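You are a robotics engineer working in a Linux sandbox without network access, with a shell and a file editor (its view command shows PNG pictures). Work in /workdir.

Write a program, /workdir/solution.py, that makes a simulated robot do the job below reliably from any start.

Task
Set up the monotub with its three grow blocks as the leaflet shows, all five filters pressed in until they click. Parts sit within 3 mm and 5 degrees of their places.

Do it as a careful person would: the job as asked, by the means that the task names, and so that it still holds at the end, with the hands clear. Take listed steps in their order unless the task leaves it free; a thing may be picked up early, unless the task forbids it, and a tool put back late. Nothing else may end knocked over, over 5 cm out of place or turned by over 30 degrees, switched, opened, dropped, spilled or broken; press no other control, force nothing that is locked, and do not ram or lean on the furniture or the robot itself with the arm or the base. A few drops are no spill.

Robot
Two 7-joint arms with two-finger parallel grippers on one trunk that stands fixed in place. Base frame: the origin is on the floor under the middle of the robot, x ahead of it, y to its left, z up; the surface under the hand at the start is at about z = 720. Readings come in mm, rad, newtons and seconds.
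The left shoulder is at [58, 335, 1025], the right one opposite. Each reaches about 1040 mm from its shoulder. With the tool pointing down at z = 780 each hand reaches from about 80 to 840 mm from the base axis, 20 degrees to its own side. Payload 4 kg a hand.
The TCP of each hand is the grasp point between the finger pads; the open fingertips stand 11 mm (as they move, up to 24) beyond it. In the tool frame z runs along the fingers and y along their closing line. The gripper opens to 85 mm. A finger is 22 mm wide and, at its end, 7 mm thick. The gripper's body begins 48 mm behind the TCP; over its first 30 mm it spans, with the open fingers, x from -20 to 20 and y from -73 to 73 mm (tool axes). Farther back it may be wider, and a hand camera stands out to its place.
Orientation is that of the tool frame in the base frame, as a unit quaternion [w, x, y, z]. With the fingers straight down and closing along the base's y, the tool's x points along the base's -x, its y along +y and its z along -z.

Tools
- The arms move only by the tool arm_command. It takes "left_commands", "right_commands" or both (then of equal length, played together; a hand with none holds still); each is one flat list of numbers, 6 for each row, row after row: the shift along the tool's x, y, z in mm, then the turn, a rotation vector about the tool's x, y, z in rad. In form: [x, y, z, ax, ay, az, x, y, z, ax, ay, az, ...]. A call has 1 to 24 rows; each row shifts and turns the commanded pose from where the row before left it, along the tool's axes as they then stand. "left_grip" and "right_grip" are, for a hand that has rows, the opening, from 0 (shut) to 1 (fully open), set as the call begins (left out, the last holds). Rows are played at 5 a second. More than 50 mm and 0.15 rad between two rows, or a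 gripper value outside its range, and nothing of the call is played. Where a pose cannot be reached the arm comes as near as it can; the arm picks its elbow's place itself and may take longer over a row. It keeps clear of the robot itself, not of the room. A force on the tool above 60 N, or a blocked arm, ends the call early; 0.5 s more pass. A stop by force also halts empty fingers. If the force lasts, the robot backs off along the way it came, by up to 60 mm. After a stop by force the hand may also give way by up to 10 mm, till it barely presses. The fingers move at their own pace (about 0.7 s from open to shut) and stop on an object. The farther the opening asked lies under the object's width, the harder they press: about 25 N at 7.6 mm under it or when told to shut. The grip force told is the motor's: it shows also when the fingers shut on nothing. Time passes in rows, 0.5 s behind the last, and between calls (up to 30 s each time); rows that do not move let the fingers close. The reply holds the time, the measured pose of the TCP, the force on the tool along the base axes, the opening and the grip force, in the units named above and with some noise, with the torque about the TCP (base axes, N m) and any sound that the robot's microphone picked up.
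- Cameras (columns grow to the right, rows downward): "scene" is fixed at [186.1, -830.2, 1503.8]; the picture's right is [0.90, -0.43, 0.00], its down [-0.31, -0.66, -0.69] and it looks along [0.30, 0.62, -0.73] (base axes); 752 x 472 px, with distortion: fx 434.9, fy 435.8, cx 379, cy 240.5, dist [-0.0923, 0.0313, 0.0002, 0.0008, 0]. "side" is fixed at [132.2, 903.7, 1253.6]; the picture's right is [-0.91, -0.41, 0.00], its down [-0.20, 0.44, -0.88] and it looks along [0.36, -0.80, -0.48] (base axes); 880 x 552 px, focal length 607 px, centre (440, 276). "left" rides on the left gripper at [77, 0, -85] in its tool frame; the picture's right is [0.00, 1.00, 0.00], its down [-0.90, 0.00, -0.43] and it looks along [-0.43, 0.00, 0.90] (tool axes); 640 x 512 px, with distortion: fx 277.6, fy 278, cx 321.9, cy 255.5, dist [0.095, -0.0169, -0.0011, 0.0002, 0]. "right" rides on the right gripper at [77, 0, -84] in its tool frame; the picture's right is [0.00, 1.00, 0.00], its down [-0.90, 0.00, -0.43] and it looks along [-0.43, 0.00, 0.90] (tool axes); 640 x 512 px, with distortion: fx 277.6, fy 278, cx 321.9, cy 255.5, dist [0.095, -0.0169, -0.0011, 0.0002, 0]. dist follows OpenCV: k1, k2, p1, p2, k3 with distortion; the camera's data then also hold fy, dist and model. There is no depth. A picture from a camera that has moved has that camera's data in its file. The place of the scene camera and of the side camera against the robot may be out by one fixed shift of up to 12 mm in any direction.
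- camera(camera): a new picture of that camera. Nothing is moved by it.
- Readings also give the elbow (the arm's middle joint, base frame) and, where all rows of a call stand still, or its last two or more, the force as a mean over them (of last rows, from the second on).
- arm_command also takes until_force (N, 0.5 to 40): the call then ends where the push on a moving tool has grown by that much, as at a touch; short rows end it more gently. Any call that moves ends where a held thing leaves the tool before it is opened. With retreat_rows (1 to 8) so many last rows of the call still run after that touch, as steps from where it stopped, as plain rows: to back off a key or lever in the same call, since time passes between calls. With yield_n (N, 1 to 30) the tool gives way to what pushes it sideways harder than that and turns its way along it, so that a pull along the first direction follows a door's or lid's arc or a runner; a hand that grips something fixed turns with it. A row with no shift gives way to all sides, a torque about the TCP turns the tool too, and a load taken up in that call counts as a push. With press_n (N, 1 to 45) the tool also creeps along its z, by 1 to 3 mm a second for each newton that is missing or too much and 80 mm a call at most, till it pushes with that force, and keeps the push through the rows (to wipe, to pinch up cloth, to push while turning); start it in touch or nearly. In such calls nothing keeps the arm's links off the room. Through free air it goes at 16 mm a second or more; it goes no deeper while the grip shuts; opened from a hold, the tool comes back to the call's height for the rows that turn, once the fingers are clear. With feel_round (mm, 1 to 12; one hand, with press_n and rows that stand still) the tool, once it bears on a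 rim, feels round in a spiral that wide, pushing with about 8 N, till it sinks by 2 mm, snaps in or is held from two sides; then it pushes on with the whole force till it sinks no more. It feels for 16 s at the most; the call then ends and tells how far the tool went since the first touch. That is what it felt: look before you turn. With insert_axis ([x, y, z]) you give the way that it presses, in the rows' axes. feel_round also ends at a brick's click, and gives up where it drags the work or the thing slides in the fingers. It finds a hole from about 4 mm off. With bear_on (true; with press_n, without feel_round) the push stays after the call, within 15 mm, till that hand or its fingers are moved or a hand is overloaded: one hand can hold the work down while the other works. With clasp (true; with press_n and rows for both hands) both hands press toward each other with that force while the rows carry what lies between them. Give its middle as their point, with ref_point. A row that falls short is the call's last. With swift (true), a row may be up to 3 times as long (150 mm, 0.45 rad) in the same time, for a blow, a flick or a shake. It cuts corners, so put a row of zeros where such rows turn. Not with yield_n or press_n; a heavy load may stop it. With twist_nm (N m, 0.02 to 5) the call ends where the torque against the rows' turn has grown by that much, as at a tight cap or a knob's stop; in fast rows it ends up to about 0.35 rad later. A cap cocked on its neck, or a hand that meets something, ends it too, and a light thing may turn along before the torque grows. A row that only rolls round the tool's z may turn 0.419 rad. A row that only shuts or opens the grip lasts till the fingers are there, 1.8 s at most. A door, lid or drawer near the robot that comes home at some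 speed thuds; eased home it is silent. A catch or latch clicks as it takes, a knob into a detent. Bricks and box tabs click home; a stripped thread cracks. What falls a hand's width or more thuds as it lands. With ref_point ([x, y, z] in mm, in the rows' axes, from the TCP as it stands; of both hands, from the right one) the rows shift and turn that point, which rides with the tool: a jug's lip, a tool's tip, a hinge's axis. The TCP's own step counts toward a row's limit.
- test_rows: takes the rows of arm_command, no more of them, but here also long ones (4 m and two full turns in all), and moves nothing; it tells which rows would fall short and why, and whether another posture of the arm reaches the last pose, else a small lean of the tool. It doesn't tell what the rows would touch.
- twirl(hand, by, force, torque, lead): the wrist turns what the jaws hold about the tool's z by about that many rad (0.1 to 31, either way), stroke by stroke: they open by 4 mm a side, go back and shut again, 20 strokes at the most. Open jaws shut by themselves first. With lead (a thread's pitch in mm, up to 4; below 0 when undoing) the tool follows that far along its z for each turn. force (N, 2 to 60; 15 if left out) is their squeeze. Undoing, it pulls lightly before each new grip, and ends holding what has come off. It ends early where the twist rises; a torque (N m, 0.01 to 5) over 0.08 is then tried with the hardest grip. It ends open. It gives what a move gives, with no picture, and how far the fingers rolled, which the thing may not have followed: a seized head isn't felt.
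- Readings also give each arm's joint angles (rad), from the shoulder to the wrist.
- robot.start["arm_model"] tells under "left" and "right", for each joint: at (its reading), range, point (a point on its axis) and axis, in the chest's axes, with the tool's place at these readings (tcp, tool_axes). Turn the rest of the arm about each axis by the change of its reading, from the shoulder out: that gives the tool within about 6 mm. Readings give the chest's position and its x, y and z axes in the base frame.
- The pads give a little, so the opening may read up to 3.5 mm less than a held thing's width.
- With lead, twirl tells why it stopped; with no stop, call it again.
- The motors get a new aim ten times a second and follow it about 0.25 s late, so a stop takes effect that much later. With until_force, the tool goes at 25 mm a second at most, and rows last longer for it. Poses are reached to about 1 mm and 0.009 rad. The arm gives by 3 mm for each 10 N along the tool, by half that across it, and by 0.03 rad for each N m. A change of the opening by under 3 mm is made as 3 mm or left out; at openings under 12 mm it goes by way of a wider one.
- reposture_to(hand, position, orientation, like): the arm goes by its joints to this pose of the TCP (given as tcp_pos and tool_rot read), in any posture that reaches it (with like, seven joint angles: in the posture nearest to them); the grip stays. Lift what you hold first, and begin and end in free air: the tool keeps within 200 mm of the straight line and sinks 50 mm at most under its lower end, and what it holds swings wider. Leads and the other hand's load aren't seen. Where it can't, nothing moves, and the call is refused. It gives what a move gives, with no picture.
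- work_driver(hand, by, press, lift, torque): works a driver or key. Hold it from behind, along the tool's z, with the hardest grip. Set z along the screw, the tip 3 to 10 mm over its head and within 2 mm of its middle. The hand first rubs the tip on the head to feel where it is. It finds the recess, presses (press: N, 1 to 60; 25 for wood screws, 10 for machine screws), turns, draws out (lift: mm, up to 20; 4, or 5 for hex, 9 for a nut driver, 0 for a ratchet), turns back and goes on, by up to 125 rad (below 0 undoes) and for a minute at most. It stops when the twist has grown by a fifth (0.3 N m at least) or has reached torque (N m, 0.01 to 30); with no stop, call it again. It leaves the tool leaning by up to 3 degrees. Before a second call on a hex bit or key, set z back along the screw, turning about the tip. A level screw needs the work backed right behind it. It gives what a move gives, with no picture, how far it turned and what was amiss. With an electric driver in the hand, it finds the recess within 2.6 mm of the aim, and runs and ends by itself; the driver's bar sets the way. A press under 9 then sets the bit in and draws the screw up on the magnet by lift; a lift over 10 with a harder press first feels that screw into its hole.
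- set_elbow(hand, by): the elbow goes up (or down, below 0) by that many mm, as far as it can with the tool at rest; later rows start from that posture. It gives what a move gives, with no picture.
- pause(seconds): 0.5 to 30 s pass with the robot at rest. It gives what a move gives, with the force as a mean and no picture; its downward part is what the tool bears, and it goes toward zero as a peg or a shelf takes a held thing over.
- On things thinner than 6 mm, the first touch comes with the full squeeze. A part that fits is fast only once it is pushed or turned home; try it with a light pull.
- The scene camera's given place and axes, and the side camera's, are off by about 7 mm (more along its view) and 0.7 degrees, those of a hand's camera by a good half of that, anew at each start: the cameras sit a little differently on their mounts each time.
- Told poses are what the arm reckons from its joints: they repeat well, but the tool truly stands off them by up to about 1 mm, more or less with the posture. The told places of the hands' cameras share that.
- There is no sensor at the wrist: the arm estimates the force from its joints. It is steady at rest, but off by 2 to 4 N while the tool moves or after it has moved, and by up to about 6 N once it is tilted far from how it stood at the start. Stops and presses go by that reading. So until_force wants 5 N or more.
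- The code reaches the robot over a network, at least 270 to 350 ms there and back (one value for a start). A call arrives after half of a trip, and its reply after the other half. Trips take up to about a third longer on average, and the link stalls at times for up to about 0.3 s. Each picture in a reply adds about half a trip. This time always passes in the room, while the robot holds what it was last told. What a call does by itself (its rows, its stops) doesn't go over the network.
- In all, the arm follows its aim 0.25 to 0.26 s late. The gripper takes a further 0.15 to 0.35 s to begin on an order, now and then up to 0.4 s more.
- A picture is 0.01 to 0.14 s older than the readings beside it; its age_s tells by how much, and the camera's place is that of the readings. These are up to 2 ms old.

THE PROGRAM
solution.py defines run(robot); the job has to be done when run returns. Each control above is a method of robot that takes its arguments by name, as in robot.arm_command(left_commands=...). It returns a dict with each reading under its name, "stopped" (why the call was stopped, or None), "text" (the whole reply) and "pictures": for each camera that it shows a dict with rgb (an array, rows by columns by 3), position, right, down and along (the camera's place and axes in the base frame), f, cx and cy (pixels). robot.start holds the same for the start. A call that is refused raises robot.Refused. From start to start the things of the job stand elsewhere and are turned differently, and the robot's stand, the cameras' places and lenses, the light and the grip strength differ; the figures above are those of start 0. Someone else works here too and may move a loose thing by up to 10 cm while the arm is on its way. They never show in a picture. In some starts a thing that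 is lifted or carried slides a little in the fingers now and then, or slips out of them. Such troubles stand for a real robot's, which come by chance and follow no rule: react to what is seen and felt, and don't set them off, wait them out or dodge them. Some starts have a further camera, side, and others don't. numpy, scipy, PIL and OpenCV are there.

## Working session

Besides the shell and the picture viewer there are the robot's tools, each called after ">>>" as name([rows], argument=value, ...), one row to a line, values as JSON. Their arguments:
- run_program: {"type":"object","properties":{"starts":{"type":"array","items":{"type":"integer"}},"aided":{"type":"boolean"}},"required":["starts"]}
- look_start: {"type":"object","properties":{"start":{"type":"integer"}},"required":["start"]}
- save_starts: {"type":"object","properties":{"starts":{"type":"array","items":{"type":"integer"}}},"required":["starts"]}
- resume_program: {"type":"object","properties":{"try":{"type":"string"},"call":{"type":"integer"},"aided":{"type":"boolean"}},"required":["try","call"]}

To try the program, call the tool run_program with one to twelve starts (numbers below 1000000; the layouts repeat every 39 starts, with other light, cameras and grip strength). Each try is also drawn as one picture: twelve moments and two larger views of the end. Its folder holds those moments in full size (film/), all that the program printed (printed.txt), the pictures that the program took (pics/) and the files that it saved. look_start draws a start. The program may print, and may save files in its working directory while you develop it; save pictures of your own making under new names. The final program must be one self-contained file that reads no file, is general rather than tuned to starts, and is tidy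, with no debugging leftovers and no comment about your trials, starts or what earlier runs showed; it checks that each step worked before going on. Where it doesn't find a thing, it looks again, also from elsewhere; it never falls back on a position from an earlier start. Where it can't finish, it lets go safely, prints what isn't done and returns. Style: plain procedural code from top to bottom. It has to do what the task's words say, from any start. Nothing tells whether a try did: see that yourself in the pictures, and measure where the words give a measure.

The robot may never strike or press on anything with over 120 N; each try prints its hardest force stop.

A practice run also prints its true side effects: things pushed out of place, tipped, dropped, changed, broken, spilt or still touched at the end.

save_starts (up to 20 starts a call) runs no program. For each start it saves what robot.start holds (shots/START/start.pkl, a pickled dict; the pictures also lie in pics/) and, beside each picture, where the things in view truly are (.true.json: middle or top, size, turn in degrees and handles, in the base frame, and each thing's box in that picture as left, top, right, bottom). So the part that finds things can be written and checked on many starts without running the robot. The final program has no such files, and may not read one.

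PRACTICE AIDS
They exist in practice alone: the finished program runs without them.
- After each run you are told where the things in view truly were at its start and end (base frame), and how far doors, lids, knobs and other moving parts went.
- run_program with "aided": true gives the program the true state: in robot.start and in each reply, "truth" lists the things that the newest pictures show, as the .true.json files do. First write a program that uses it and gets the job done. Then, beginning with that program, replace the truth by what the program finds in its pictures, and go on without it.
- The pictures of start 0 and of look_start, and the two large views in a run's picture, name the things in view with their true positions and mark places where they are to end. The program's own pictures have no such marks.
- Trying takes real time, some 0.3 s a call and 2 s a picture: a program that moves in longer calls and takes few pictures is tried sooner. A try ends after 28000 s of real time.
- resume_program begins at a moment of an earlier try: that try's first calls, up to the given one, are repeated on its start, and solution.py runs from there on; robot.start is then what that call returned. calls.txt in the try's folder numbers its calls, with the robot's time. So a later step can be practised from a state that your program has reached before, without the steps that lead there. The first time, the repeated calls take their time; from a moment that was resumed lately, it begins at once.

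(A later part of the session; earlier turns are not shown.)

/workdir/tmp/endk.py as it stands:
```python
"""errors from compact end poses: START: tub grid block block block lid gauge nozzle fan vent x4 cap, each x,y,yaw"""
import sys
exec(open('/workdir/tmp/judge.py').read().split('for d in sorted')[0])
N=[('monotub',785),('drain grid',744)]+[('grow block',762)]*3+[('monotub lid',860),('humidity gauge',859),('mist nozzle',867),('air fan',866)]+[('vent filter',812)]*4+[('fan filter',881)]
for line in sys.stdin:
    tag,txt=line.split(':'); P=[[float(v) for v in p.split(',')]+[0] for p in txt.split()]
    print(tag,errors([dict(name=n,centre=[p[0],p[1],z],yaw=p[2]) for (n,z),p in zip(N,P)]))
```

View /workdir/runs/050_start301/film.png

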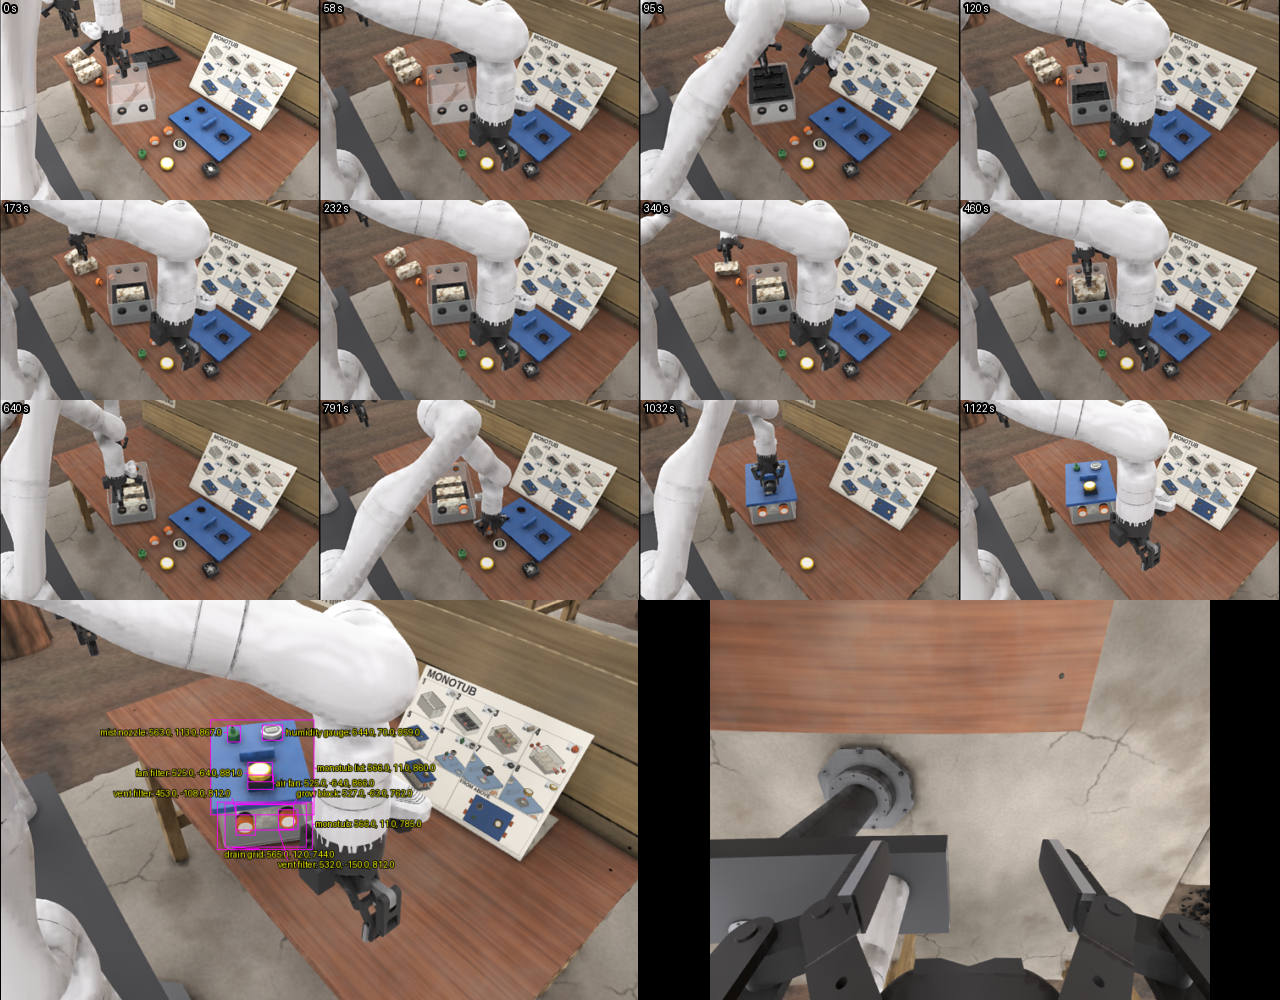

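>>> run_program(starts=[309,310,311,312,313,314,315,316,317,318])

```text
start 309: the program ran to its end; ended at 934 s after 439 calls; force stops 0; side effects: none; picture: runs/051_start309/film.png
truly, at the start (base frame, mm): monotub middle [589.0, -111.0, 785.0], turned 163.0 degrees; drain grid middle [888.0, 154.0, 740.0], turned -2.0 degrees; grow block middle [492.0, 462.0, 750.0], turned 25.0 degrees; grow block middle [489.0, 303.0, 750.0], turned -108.0 degrees; grow block middle [666.0, 428.0, 750.0], turned -87.0 degrees; monotub lid middle [756.0, -450.0, 740.0], turned -98.0 degrees; humidity gauge middle [534.0, -429.0, 733.0], turned -175.0 degrees; mist nozzle middle [502.0, -525.0, 742.0], turned -23.0 degrees; air fan middle [585.0, -661.0, 732.0], turned -99.0 degrees; vent filter middle [642.0, 148.0, 738.0], turned -34.0 degrees; vent filter middle [506.0, 169.0, 738.0], turned 3.0 degrees; vent filter middle [443.0, -374.0, 738.0], turned -44.0 degrees; vent filter middle [536.0, -356.0, 738.0], turned -43.0 degrees; fan filter middle [520.0, -289.0, 729.0], turned -176.0 degrees
truly, at the end (base frame, mm): monotub middle [590.0, -117.0, 785.0], turned 163.0 degrees; drain grid middle [591.0, -118.0, 744.0], turned -17.0 degrees; grow block middle [512.0, -93.0, 762.0], turned -17.0 degrees; grow block middle [591.0, -118.0, 762.0], turned 163.0 degrees; grow block middle [669.0, -142.0, 762.0], turned 162.0 degrees; monotub lid middle [591.0, -116.0, 860.0], turned -17.0 degrees; humidity gauge middle [519.0, -50.0, 859.0], turned -132.0 degrees; mist nozzle middle [492.0, -139.0, 867.0], turned -10.0 degrees; air fan middle [673.0, -142.0, 866.0], turned -17.0 degrees; vent filter middle [426.0, -112.0, 812.0],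 turned 73.0 degrees; vent filter middle [453.0, -26.0, 812.0], turned 73.0 degrees; vent filter middle [728.0, -207.0, 812.0], turned -108.0 degrees; vent filter middle [754.0, -121.0, 812.0], turned 73.0 degrees; fan filter middle [673.0, -142.0, 881.0], turned -148.0 degrees
The monotub is set up.

start 310: the program ran to its end; ended at 924 s after 443 calls; force stops 0; side effects: none; picture: runs/051_start310/film.png
truly, at the start (base frame, mm): monotub middle [488.0, -192.0, 785.0], turned -17.0 degrees; drain grid middle [709.0, 169.0, 740.0], turned -71.0 degrees; grow block middle [405.0, 433.0, 750.0], turned 13.0 degrees; grow block middle [425.0, 296.0, 750.0], turned -111.0 degrees; grow block middle [414.0, 181.0, 750.0], turned -86.0 degrees; monotub lid middle [628.0, -528.0, 740.0], turned -88.0 degrees; humidity gauge middle [445.0, -487.0, 733.0], turned -89.0 degrees; mist nozzle middle [443.0, -690.0, 742.0], turned 77.0 degrees; air fan middle [365.0, -671.0, 732.0], turned -133.0 degrees; vent filter middle [503.0, 51.0, 738.0], turned -55.0 degrees; vent filter middle [408.0, 24.0, 738.0], turned -14.0 degrees; vent filter middle [405.0, -400.0, 738.0], turned 8.0 degrees; vent filter middle [479.0, -401.0, 738.0], turned -43.0 degrees; fan filter middle [424.0, -586.0, 729.0], turned 178.0 degrees
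truly, at the end (base frame, mm): monotub middle [488.0, -196.0, 785.0], turned -17.0 degrees; drain grid middle [488.0, -198.0, 744.0], turned 163.0 degrees; grow block middle [409.0, -173.0, 762.0], turned 163.0 degrees; grow block middle [567.0, -222.0, 762.0], turned 162.0 degrees; grow block middle [488.0, -197.0, 762.0], turned -17.0 degrees; monotub lid middle [488.0, -195.0, 860.0], turned -17.0 degrees; humidity gauge middle [416.0, -130.0, 859.0], turned -61.0 degrees; mist nozzle middle [389.0, -218.0, 867.0], turned 133.0 degrees; air fan middle [569.0, -220.0, 866.0], turned -107.0 degrees; vent filter middle [324.0, -193.0, 812.0], turned 73.0 degrees; vent filter middle [350.0, -107.0, 812.0], turned -108.0 degrees; vent filter middle [626.0, -286.0, 812.0], turned -108.0 degrees; vent filter middle [652.0, -200.0, 812.0], turned 73.0 degrees; fan filter middle [569.0, -220.0, 881.0], turned -106.0 degrees
The monotub is set up.

start 311: the program ran to its end; ended at 1525 s after 657 calls; force stops 0; side effects: none; picture: runs/051_start311/film.png
truly, at the start (base frame, mm): monotub middle [550.0, -100.0, 785.0], turned -90.0 degrees; drain grid middle [894.0, 76.0, 740.0], turned -122.0 degrees; grow block middle [627.0, 454.0, 750.0], turned -113.0 degrees; grow block middle [572.0, 333.0, 750.0], turned -82.0 degrees; grow block middle [514.0, 225.0, 750.0], turned -84.0 degrees; monotub lid middle [744.0, -435.0, 740.0], turned -91.0 degrees; humidity gauge middle [594.0, -444.0, 733.0], turned 1.0 degrees; mist nozzle middle [457.0, -458.0, 742.0], turned 88.0 degrees; air fan middle [462.0, -549.0, 732.0], turned 135.0 degrees; vent filter middle [476.0, 123.0, 738.0], turned -56.0 degrees; vent filter middle [565.0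, 111.0, 738.0], turned -25.0 degrees; vent filter middle [494.0, -311.0, 738.0], turned -4.0 degrees; vent filter middle [484.0, -380.0, 738.0], turned -45.0 degrees; fan filter middle [632.0, -662.0, 729.0], turned 130.0 degrees
truly, at the end (base frame, mm): monotub middle [548.0, -105.0, 785.0], turned -91.0 degrees; drain grid middle [550.0, -104.0, 744.0], turned -91.0 degrees; grow block middle [547.0, -187.0, 762.0], turned -91.0 degrees; grow block middle [550.0, -21.0, 762.0], turned -91.0 degrees; grow block middle [550.0, -104.0, 762.0], turned -91.0 degrees; monotub lid middle [547.0, -105.0, 860.0], turned -91.0 degrees; humidity gauge middle [591.0, -17.0, 859.0], turned 132.0 degrees; mist nozzle middle [499.0, -16.0, 867.0], turned 104.0 degrees; air fan middle [546.0, -190.0, 866.0], turned 179.0 degrees; vent filter middle [505.0, 54.0, 812.0], turned 0.0 degrees; vent filter middle [595.0, 52.0, 812.0], turned 19.0 degrees; vent filter middle [591.0, -263.0, 812.0], turned 0.0 degrees; vent filter middle [501.0, -262.0, 812.0], turned 0.0 degrees; fan filter middle [546.0, -190.0, 881.0], turned -109.0 degrees
Looking again, as the drain grid cannot be put in its place as it is held.
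Looking again, as the grow block slipped out of the fingers.
Looking again, as the grow block slipped out of the fingers.
Looking again, as the grow block slipped out of the fingers.
The monotub is set up.

start 312: the program ran to its end; ended at 931 s after 450 calls; force stops 0; side effects: none; picture: runs/051_start312/film.png
truly, at the start (base frame, mm): monotub middle [450.0, 0.0, 785.0], turned -90.0 degrees; drain grid middle [756.0, 162.0, 740.0], turned 58.0 degrees; grow block middle [411.0, 497.0, 750.0], turned 166.0 degrees; grow block middle [573.0, 477.0, 750.0], turned -55.0 degrees; grow block middle [448.0, 364.0, 750.0], turned -91.0 degrees; monotub lid middle [629.0, -335.0, 740.0], turned -94.0 degrees; humidity gauge middle [316.0, -377.0, 733.0], turned -142.0 degrees; mist nozzle middle [386.0, -586.0, 742.0], turned -163.0 degrees; air fan middle [421.0, -381.0, 732.0], turned 77.0 degrees; vent filter middle [410.0, 236.0, 738.0], turned -24.0 degrees; vent filter middle [398.0, 183.0, 738.0], turned -22.0 degrees; vent filter middle [408.0, -293.0, 738.0], turned -58.0 degrees; vent filter middle [425.0, -234.0, 738.0], turned -60.0 degrees; fan filter middle [405.0, -495.0, 729.0], turned 117.0 degrees
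truly, at the end (base frame, mm): monotub middle [450.0, 2.0, 785.0], turned -90.0 degrees; drain grid middle [451.0, 3.0, 744.0], turned 90.0 degrees; grow block middle [449.0, 86.0, 762.0], turned 91.0 degrees; grow block middle [449.0, -80.0, 762.0], turned -89.0 degrees; grow block middle [450.0, 2.0, 762.0], turned -90.0 degrees; monotub lid middle [448.0, 2.0, 860.0], turned -90.0 degrees; humidity gauge middle [491.0, 91.0, 859.0], turned 174.0 degrees; mist nozzle middle [399.0, 91.0, 867.0], turned -117.0 degrees; air fan middle [448.0, -83.0, 866.0], turned 90.0 degrees; vent filter middle [495.0, 160.0, 812.0], turned 180.0 degrees; vent filter middle [405.0, 160.0, 812.0], turned 2.0 degrees; vent filter middle [404.0, -155.0, 812.0], turned 179.0 degrees; vent filter middle [494.0, -156.0, 812.0], turned 0.0 degrees; fan filter middle [448.0, -83.0, 881.0], turned -51.0 degrees
The monotub is set up.

start 313: the program ran to its end; ended at 885 s after 418 calls; force stops 0; side effects: none; picture: runs/051_start313/film.png
truly, at the start (base frame, mm): monotub middle [450.0, -100.0, 785.0], turned -90.0 degrees; drain grid middle [779.0, 31.0, 740.0], turned -84.0 degrees; grow block middle [401.0, 495.0, 750.0], turned -104.0 degrees; grow block middle [673.0, 344.0, 750.0], turned -93.0 degrees; grow block middle [651.0, 470.0, 750.0], turned -119.0 degrees; monotub lid middle [626.0, -465.0, 740.0], turned -88.0 degrees; humidity gauge middle [661.0, -181.0, 733.0], turned 91.0 degrees; mist nozzle middle [374.0, -613.0, 742.0], turned -33.0 degrees; air fan middle [447.0, -712.0, 732.0], turned -120.0 degrees; vent filter middle [402.0, 123.0, 738.0], turned -42.0 degrees; vent filter middle [521.0, 90.0, 738.0], turned -12.0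 degrees; vent filter middle [368.0, -366.0, 738.0], turned -20.0 degrees; vent filter middle [480.0, -326.0, 738.0], turned -37.0 degrees; fan filter middle [437.0, -481.0, 729.0], turned -168.0 degrees
truly, at the end (base frame, mm): monotub middle [450.0, -104.0, 785.0], turned -90.0 degrees; drain grid middle [449.0, -105.0, 744.0], turned -90.0 degrees; grow block middle [451.0, -22.0, 762.0], turned -91.0 degrees; grow block middle [451.0, -105.0, 762.0], turned -90.0 degrees; grow block middle [450.0, -188.0, 762.0], turned -90.0 degrees; monotub lid middle [450.0, -104.0, 860.0], turned -90.0 degrees; humidity gauge middle [493.0, -17.0, 859.0], turned -165.0 degrees; mist nozzle middle [401.0, -16.0, 867.0], turned 180.0 degrees; air fan middle [450.0, -189.0, 866.0], turned 90.0 degrees; vent filter middle [405.0, 54.0, 812.0], turned 179.0 degrees; vent filter middle [495.0, 54.0, 812.0], turned 0.0 degrees; vent filter middle [405.0, -261.0, 812.0], turned 3.0 degrees; vent filter middle [495.0, -261.0, 812.0], turned 0.0 degrees; fan filter middle [450.0, -189.0, 881.0], turned -139.0 degrees
The monotub is set up.

start 314: the program ran to its end; ended at 948 s after 446 calls; force stops 0; side effects: none; picture: runs/051_start314/film.png
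truly, at the start (base frame, mm): monotub middle [592.0, 101.0, 785.0], turned 3.0 degrees; drain grid middle [906.0, 401.0, 740.0], turned -107.0 degrees; grow block middle [532.0, 549.0, 750.0], turned -93.0 degrees; grow block middle [514.0, 688.0, 750.0], turned 86.0 degrees; grow block middle [546.0, 456.0, 750.0], turned 89.0 degrees; monotub lid middle [730.0, -214.0, 740.0], turned 95.0 degrees; humidity gauge middle [462.0, -335.0, 733.0], turned -179.0 degrees; mist nozzle middle [577.0, -484.0, 742.0], turned -159.0 degrees; air fan middle [646.0, -520.0, 732.0], turned -13.0 degrees; vent filter middle [518.0, 344.0, 738.0], turned -34.0 degrees; vent filter middle [609.0, 308.0, 738.0], turned -1.0 degrees; vent filter middle [495.0, -106.0, 738.0], turned -60.0 degrees; vent filter middle [558.0, -177.0, 738.0], turned -54.0 degrees; fan filter middle [536.0, -290.0, 729.0], turned 80.0 degrees
truly, at the end (base frame, mm): monotub middle [569.0, 102.0, 785.0], turned 4.0 degrees; drain grid middle [570.0, 103.0, 744.0], turned -176.0 degrees; grow block middle [653.0, 108.0, 762.0], turned -177.0 degrees; grow block middle [487.0, 97.0, 762.0], turned 3.0 degrees; grow block middle [570.0, 102.0, 762.0], turned 4.0 degrees; monotub lid middle [570.0, 102.0, 860.0], turned -176.0 degrees; humidity gauge middle [661.0, 66.0, 859.0], turned 138.0 degrees; mist nozzle middle [654.0, 157.0, 867.0], turned -151.0 degrees; air fan middle [485.0, 97.0, 866.0], turned -177.0 degrees; vent filter middle [724.0, 157.0, 812.0], turned -86.0 degrees; vent filter middle [729.0, 67.0, 812.0], turned 94.0 degrees; vent filter middle [414.0, 48.0, 812.0], turned -85.0 degrees; vent filter middle [409.0, 137.0, 812.0], turned 91.0 degrees; fan filter middle [485.0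, 97.0, 881.0], turned 114.0 degrees
The monotub is set up.

start 315: the program ran to its end; ended at 910 s after 456 calls; force stops 0; side effects: none; picture: runs/051_start315/film.png
truly, at the start (base frame, mm): monotub middle [602.0, -98.0, 785.0], turned -161.0 degrees; drain grid middle [765.0, 296.0, 740.0], turned 107.0 degrees; grow block middle [525.0, 556.0, 750.0], turned -17.0 degrees; grow block middle [521.0, 355.0, 750.0], turned -1.0 degrees; grow block middle [390.0, 348.0, 750.0], turned 2.0 degrees; monotub lid middle [674.0, -429.0, 740.0], turned -93.0 degrees; humidity gauge middle [484.0, -408.0, 733.0], turned 69.0 degrees; mist nozzle middle [488.0, -610.0, 742.0], turned -167.0 degrees; air fan middle [436.0, -513.0, 732.0], turned -96.0 degrees; vent filter middle [573.0, 130.0, 738.0], turned -29.0 degrees; vent filter middle [412.0, 108.0, 738.0], turned -41.0 degrees; vent filter middle [473.0, -336.0, 738.0], turned -36.0 degrees; vent filter middle [518.0, -288.0, 738.0], turned -33.0 degrees; fan filter middle [381.0, -347.0, 729.0], turned 78.0 degrees
truly, at the end (base frame, mm): monotub middle [608.0, -92.0, 785.0], turned -159.0 degrees; drain grid middle [608.0, -93.0, 744.0], turned 20.0 degrees; grow block middle [531.0, -122.0, 762.0], turned -159.0 degrees; grow block middle [608.0, -93.0, 762.0], turned -160.0 degrees; grow block middle [686.0, -64.0, 762.0], turned 20.0 degrees; monotub lid middle [609.0, -92.0, 860.0], turned 21.0 degrees; humidity gauge middle [512.0, -84.0, 859.0], turned -62.0 degrees; mist nozzle middle [544.0, -170.0, 867.0], turned -162.0 degrees; air fan middle [688.0, -62.0, 866.0], turned 21.0 degrees; vent filter middle [771.0, -79.0, 812.0], turned 111.0 degrees; vent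 filter middle [740.0, 6.0, 812.0], turned 111.0 degrees; vent filter middle [476.0, -189.0, 812.0], turned 109.0 degrees; vent filter middle [444.0, -105.0, 812.0], turned -69.0 degrees; fan filter middle [688.0, -62.0, 881.0], turned 26.0 degrees
The monotub is set up.

start 316: the program ran to its end; ended at 931 s after 439 calls; force stops 0; side effects: none; picture: runs/051_start316/film.png
truly, at the start (base frame, mm): monotub middle [459.0, -216.0, 785.0], turned 82.0 degrees; drain grid middle [687.0, 139.0, 740.0], turned 120.0 degrees; grow block middle [446.0, 306.0, 750.0], turned -97.0 degrees; grow block middle [505.0, 413.0, 750.0], turned 79.0 degrees; grow block middle [414.0, 185.0, 750.0], turned 143.0 degrees; monotub lid middle [634.0, -566.0, 740.0], turned -88.0 degrees; humidity gauge middle [706.0, -299.0, 733.0], turned 160.0 degrees; mist nozzle middle [459.0, -505.0, 742.0], turned -110.0 degrees; air fan middle [471.0, -766.0, 732.0], turned -166.0 degrees; vent filter middle [389.0, 58.0, 738.0], turned -42.0 degrees; vent filter middle [393.0, -11.0, 738.0], turned -39.0 degrees; vent filter middle [422.0, -410.0, 738.0], turned -23.0 degrees; vent filter middle [486.0, -442.0, 738.0], turned -19.0 degrees; fan filter middle [328.0, -429.0, 729.0], turned -7.0 degrees
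truly, at the end (base frame, mm): monotub middle [460.0, -219.0, 785.0], turned 82.0 degrees; drain grid middle [461.0, -220.0, 744.0], turned 82.0 degrees; grow block middle [472.0, -138.0, 762.0], turned -99.0 degrees; grow block middle [449.0, -301.0, 762.0], turned 82.0 degrees; grow block middle [461.0, -221.0, 762.0], turned 81.0 degrees; monotub lid middle [460.0, -219.0, 860.0], turned -98.0 degrees; humidity gauge middle [514.0, -138.0, 859.0], turned -58.0 degrees; mist nozzle middle [423.0, -125.0, 867.0], turned 30.0 degrees; air fan middle [448.0, -304.0, 866.0], turned -8.0 degrees; vent filter middle [528.0, -69.0, 812.0], turned 150.0 degrees; vent filter middle [438.0, -56.0, 812.0], turned 171.0 degrees; vent filter middle [482.0, -381.0, 812.0], turned -8.0 degrees; vent filter middle [393.0, -368.0, 812.0], turned 170.0 degrees; fan filter middle [448.0, -304.0, 881.0], turned 152.0 degrees
The monotub is set up.

start 317: the program ran to its end; ended at 913 s after 438 calls; force stops 0; side effects: none; picture: runs/051_start317/film.png
truly, at the start (base frame, mm): monotub middle [546.0, -52.0, 785.0], turned 163.0 degrees; drain grid middle [614.0, 277.0, 740.0], turned -11.0 degrees; grow block middle [433.0, 553.0, 750.0], turned -91.0 degrees; grow block middle [343.0, 400.0, 750.0], turned -167.0 degrees; grow block middle [355.0, 250.0, 750.0], turned -65.0 degrees; monotub lid middle [583.0, -450.0, 740.0], turned -90.0 degrees; humidity gauge middle [442.0, -662.0, 733.0], turned -155.0 degrees; mist nozzle middle [310.0, -544.0, 742.0], turned -63.0 degrees; air fan middle [384.0, -556.0, 732.0], turned -70.0 degrees; vent filter middle [294.0, 137.0, 738.0], turned -21.0 degrees; vent filter middle [328.0, 24.0, 738.0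], turned -13.0 degrees; vent filter middle [346.0, -387.0, 738.0], turned -34.0 degrees; vent filter middle [474.0, -261.0, 738.0], turned -45.0 degrees; fan filter middle [312.0, -465.0, 729.0], turned -6.0 degrees; leaflet middle [826.0, -448.0, 853.0], turned -87.0 degrees
truly, at the end (base frame, mm): monotub middle [543.0, -54.0, 785.0], turned 164.0 degrees; drain grid middle [543.0, -54.0, 744.0], turned -16.0 degrees; grow block middle [463.0, -30.0, 762.0], turned 164.0 degrees; grow block middle [621.0, -77.0, 762.0], turned -17.0 degrees; grow block middle [543.0, -54.0, 762.0], turned 164.0 degrees; monotub lid middle [542.0, -53.0, 860.0], turned -17.0 degrees; humidity gauge middle [469.0, 13.0, 859.0], turned -37.0 degrees; mist nozzle middle [443.0, -75.0, 867.0], turned 11.0 degrees; air fan middle [623.0, -78.0, 866.0], turned -16.0 degrees; vent filter middle [404.0, 34.0, 812.0], turned 74.0 degrees; vent filter middle [707.0, -55.0, 812.0], turned 73.0 degrees; vent filter middle [379.0, -52.0, 812.0], turned -105.0 degrees; vent filter middle [682.0, -141.0, 812.0], turned -112.0 degrees; fan filter middle [623.0, -78.0, 881.0], turned -23.0 degrees
The monotub is set up.

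start 318: the program ran to its end; ended at 967 s after 455 calls; force stops 0; side effects: none; picture: runs/051_start318/film.png
truly, at the start (base frame, mm): monotub middle [550.0, 50.0, 785.0], turned -90.0 degrees; drain grid middle [789.0, 406.0, 740.0], turned 117.0 degrees; grow block middle [504.0, 639.0, 750.0], turned -158.0 degrees; grow block middle [522.0, 511.0, 750.0], turned -90.0 degrees; grow block middle [514.0, 414.0, 750.0], turned -76.0 degrees; monotub lid middle [731.0, -269.0, 740.0], turned -91.0 degrees; humidity gauge middle [747.0, -21.0, 733.0], turned -6.0 degrees; mist nozzle middle [455.0, -136.0, 742.0], turned 140.0 degrees; air fan middle [523.0, -309.0, 732.0], turned -145.0 degrees; vent filter middle [485.0, 329.0, 738.0], turned -3.0 degrees; vent filter middle [556.0, 312.0, 738.0], turned -47.0 degrees; vent filter middle [517.0, -233.0, 738.0], turned -17.0 degrees; vent filter middle [527.0, -167.0, 738.0], turned -14.0 degrees; fan filter middle [437.0, -259.0, 729.0], turned 67.0 degrees
truly, at the end (base frame, mm): monotub middle [552.0, 53.0, 785.0], turned -90.0 degrees; drain grid middle [552.0, 54.0, 744.0], turned 90.0 degrees; grow block middle [552.0, -29.0, 762.0], turned 90.0 degrees; grow block middle [552.0, 136.0, 762.0], turned -90.0 degrees; grow block middle [552.0, 53.0, 762.0], turned -90.0 degrees; monotub lid middle [551.0, 53.0, 860.0], turned -90.0 degrees; humidity gauge middle [592.0, 141.0, 859.0], turned -51.0 degrees; mist nozzle middle [500.0, 140.0, 867.0], turned 125.0 degrees; air fan middle [550.0, -32.0, 866.0], turned 0.0 degrees; vent filter middle [506.0, 211.0, 812.0], turned 4.0 degrees; vent filter middle [596.0, 211.0, 812.0], turned 179.0 degrees; vent filter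 middle [508.0, -105.0, 812.0], turned 1.0 degrees; vent filter middle [598.0, -104.0, 812.0], turned 180.0 degrees; fan filter middle [550.0, -32.0, 881.0], turned -174.0 degrees
The monotub is set up.
```

```bash
cd /workdir && python3 tmp/endk.py <<'E'
309: 590,-117,163 591,-118,-17 512,-93,-17 591,-118,163 669,-142,162 591,-116,-17 519,-50 492,-139 673,-142,-17 426,-112 453,-26 728,-207 754,-121 673,-142
310: 488,-196,-17 488,-198,163 409,-173,163 567,-222,162 488,-197,-17 488,-195,-17 416,-130 389,-218 569,-220,-107 324,-193 350,-107 626,-286 652,-200 569,-220
311: 548,-105,-91 550,-104,-91 547,-187,-91 550,-21,-91 550,-104,-91 547,-105,-91 591,-17 499,-16 546,-190,179 505,54 595,52 591,-263 501,-262 546,-190
312: 450,2,-90 451,3,90 449,86,91 449,-80,-89 450,2,-90 448,2,-90 491,91 399,91 448,-83,90 495,160 405,160 404,-155 494,-156 448,-83
313: 450,-104,-90 449,-105,-90 451,-22,-91 451,-105,-90 450,-188,-90 450,-104,-90 493,-17 401,-16 450,-189,90 405,54 495,54 405,-261 495,-261 450,-189
314: 569,102,4 570,103,-176 653,108,-177 487,97,3 570,102,4 570,102,-176 661,66 654,157 485,97,-177 724,157 729,67 414,48 409,137 485,97
315: 608,-92,-159 608,-93,20 531,-122,-159 608,-93,-160 686,-64,20 609,-92,21 512,-84 544,-170 688,-62,21 771,-79 740,6 476,-189 444,-105 688,-62
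316: 460,-219,82 461,-220,82 472,-138,-99 449,-301,82 461,-221,81 460,-219,-98 514,-138 423,-125 448,-304,-8 528,-69 438,-56 482,-381 393,-368 448,-304
317: 543,-54,164 543,-54,-16 463,-30,164 621,-77,-17 543,-54,164 542,-53,-17 469,13 443,-75 623,-78,-16 404,34 707,-55 379,-52 682,-141 623,-78
318: 552,53,-90 552,54,90 552,-29,90 552,136,-90 552,53,-90 551,53,-90 592,141 500,140 550,-32,0 506,211 596,211 508,-105 598,-104 550,-32
E
md5sum solution.py runs/051_start311/solution.py
```

```text
309 G1.4 B0.9 B1.4 B0.9 V1.9 V2.0 V0.8 V0.9 L1.4 N0.9 H0.2 F1.4 C1.4
310 G2.0 B1.1 B1.9 B1.0 V0.3 V0.2 V0.8 V0.9 L1.0 N0.9 H0.9 F0.3 C0.3
311 G2.2 B0.7 B1.6 B2.2 V0.8 V0.8 V1.1 V0.8 L1.0 N0.5 H0.9 F0.5 C0.5
312 G1.4 B1.8 B1.1 B0.0 V0.0 V0.0 V1.4 V1.0 L2.0 N1.4 H1.4 F0.0 C0.0
313 G1.4 B1.1 B1.4 B1.5 V0.0 V0.0 V1.0 V1.0 L0.0 N1.0 H1.4 F0.0 C0.0
314 G1.4 B1.7 B0.8 B1.0 V1.1 V1.4 V2.0 V1.4 L1.0 N1.1 H0.4 F1.0 C1.0
315 G1.0 B0.4 B1.0 B1.8 V1.7 V0.9 V1.7 V1.7 L1.0 N0.8 H0.4 F0.6 C0.6
316 G1.4 B0.9 B0.6 B2.2 V1.5 V0.6 V0.9 V1.3 L0.0 N0.3 H0.3 F0.8 C0.8
317 G0.0 B1.4 B1.3 B0.0 V1.3 V0.8 V1.7 V0.5 L1.4 N0.2 H1.1 F0.3 C0.3
318 G1.0 B0.5 B0.5 B0.0 V1.0 V1.0 V1.0 V1.4 L1.0 N1.4 H1.0 F1.0 C1.0
0595612772a5ffa9e645945dc059fcaf  solution.py
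0595612772a5ffa9e645945dc059fcaf  runs/051_start311/solution.py
```

View /workdir/runs/051_start311/film.png

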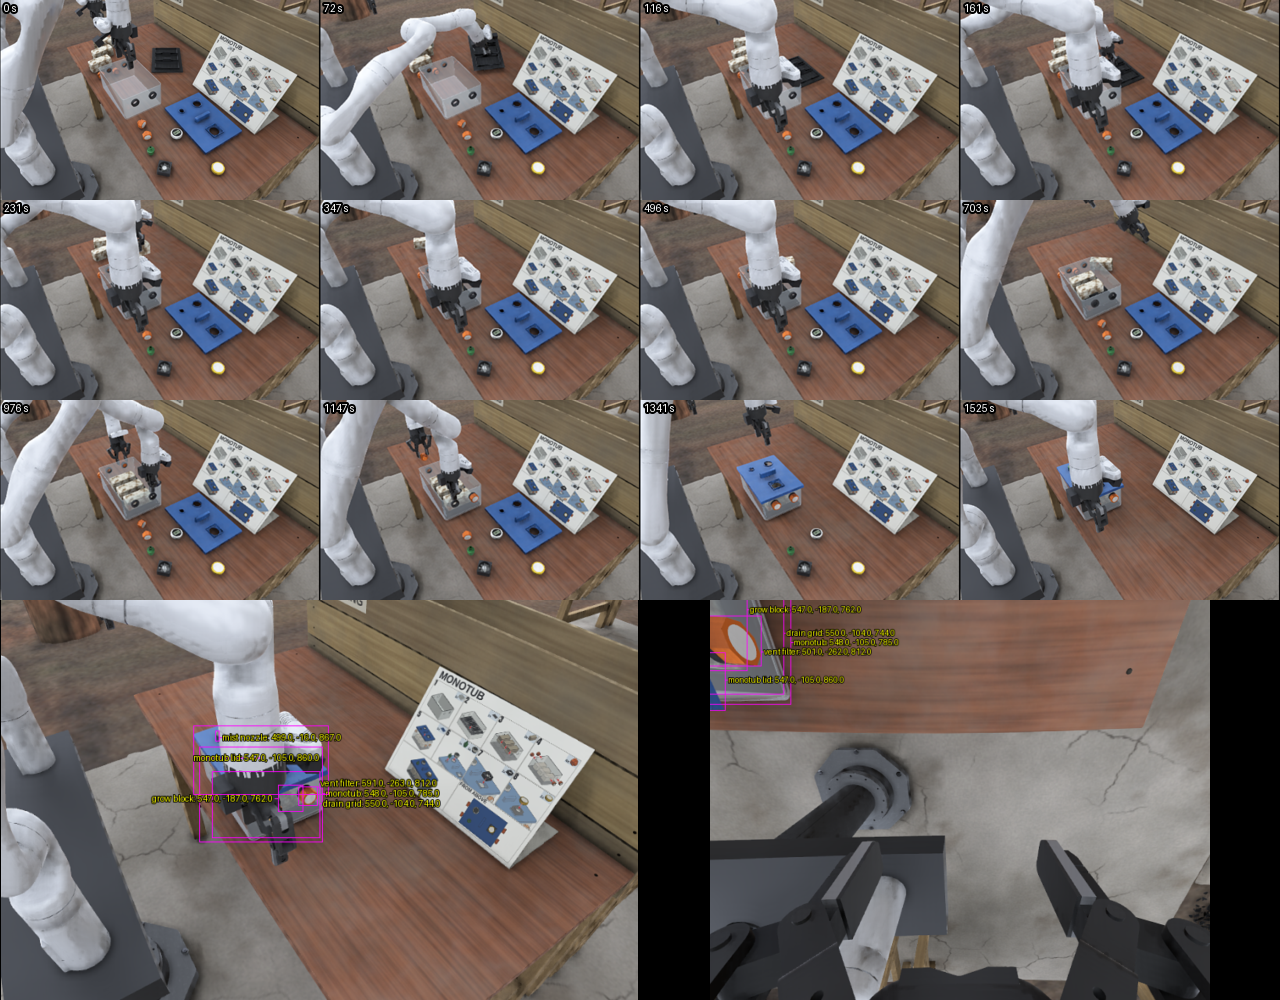

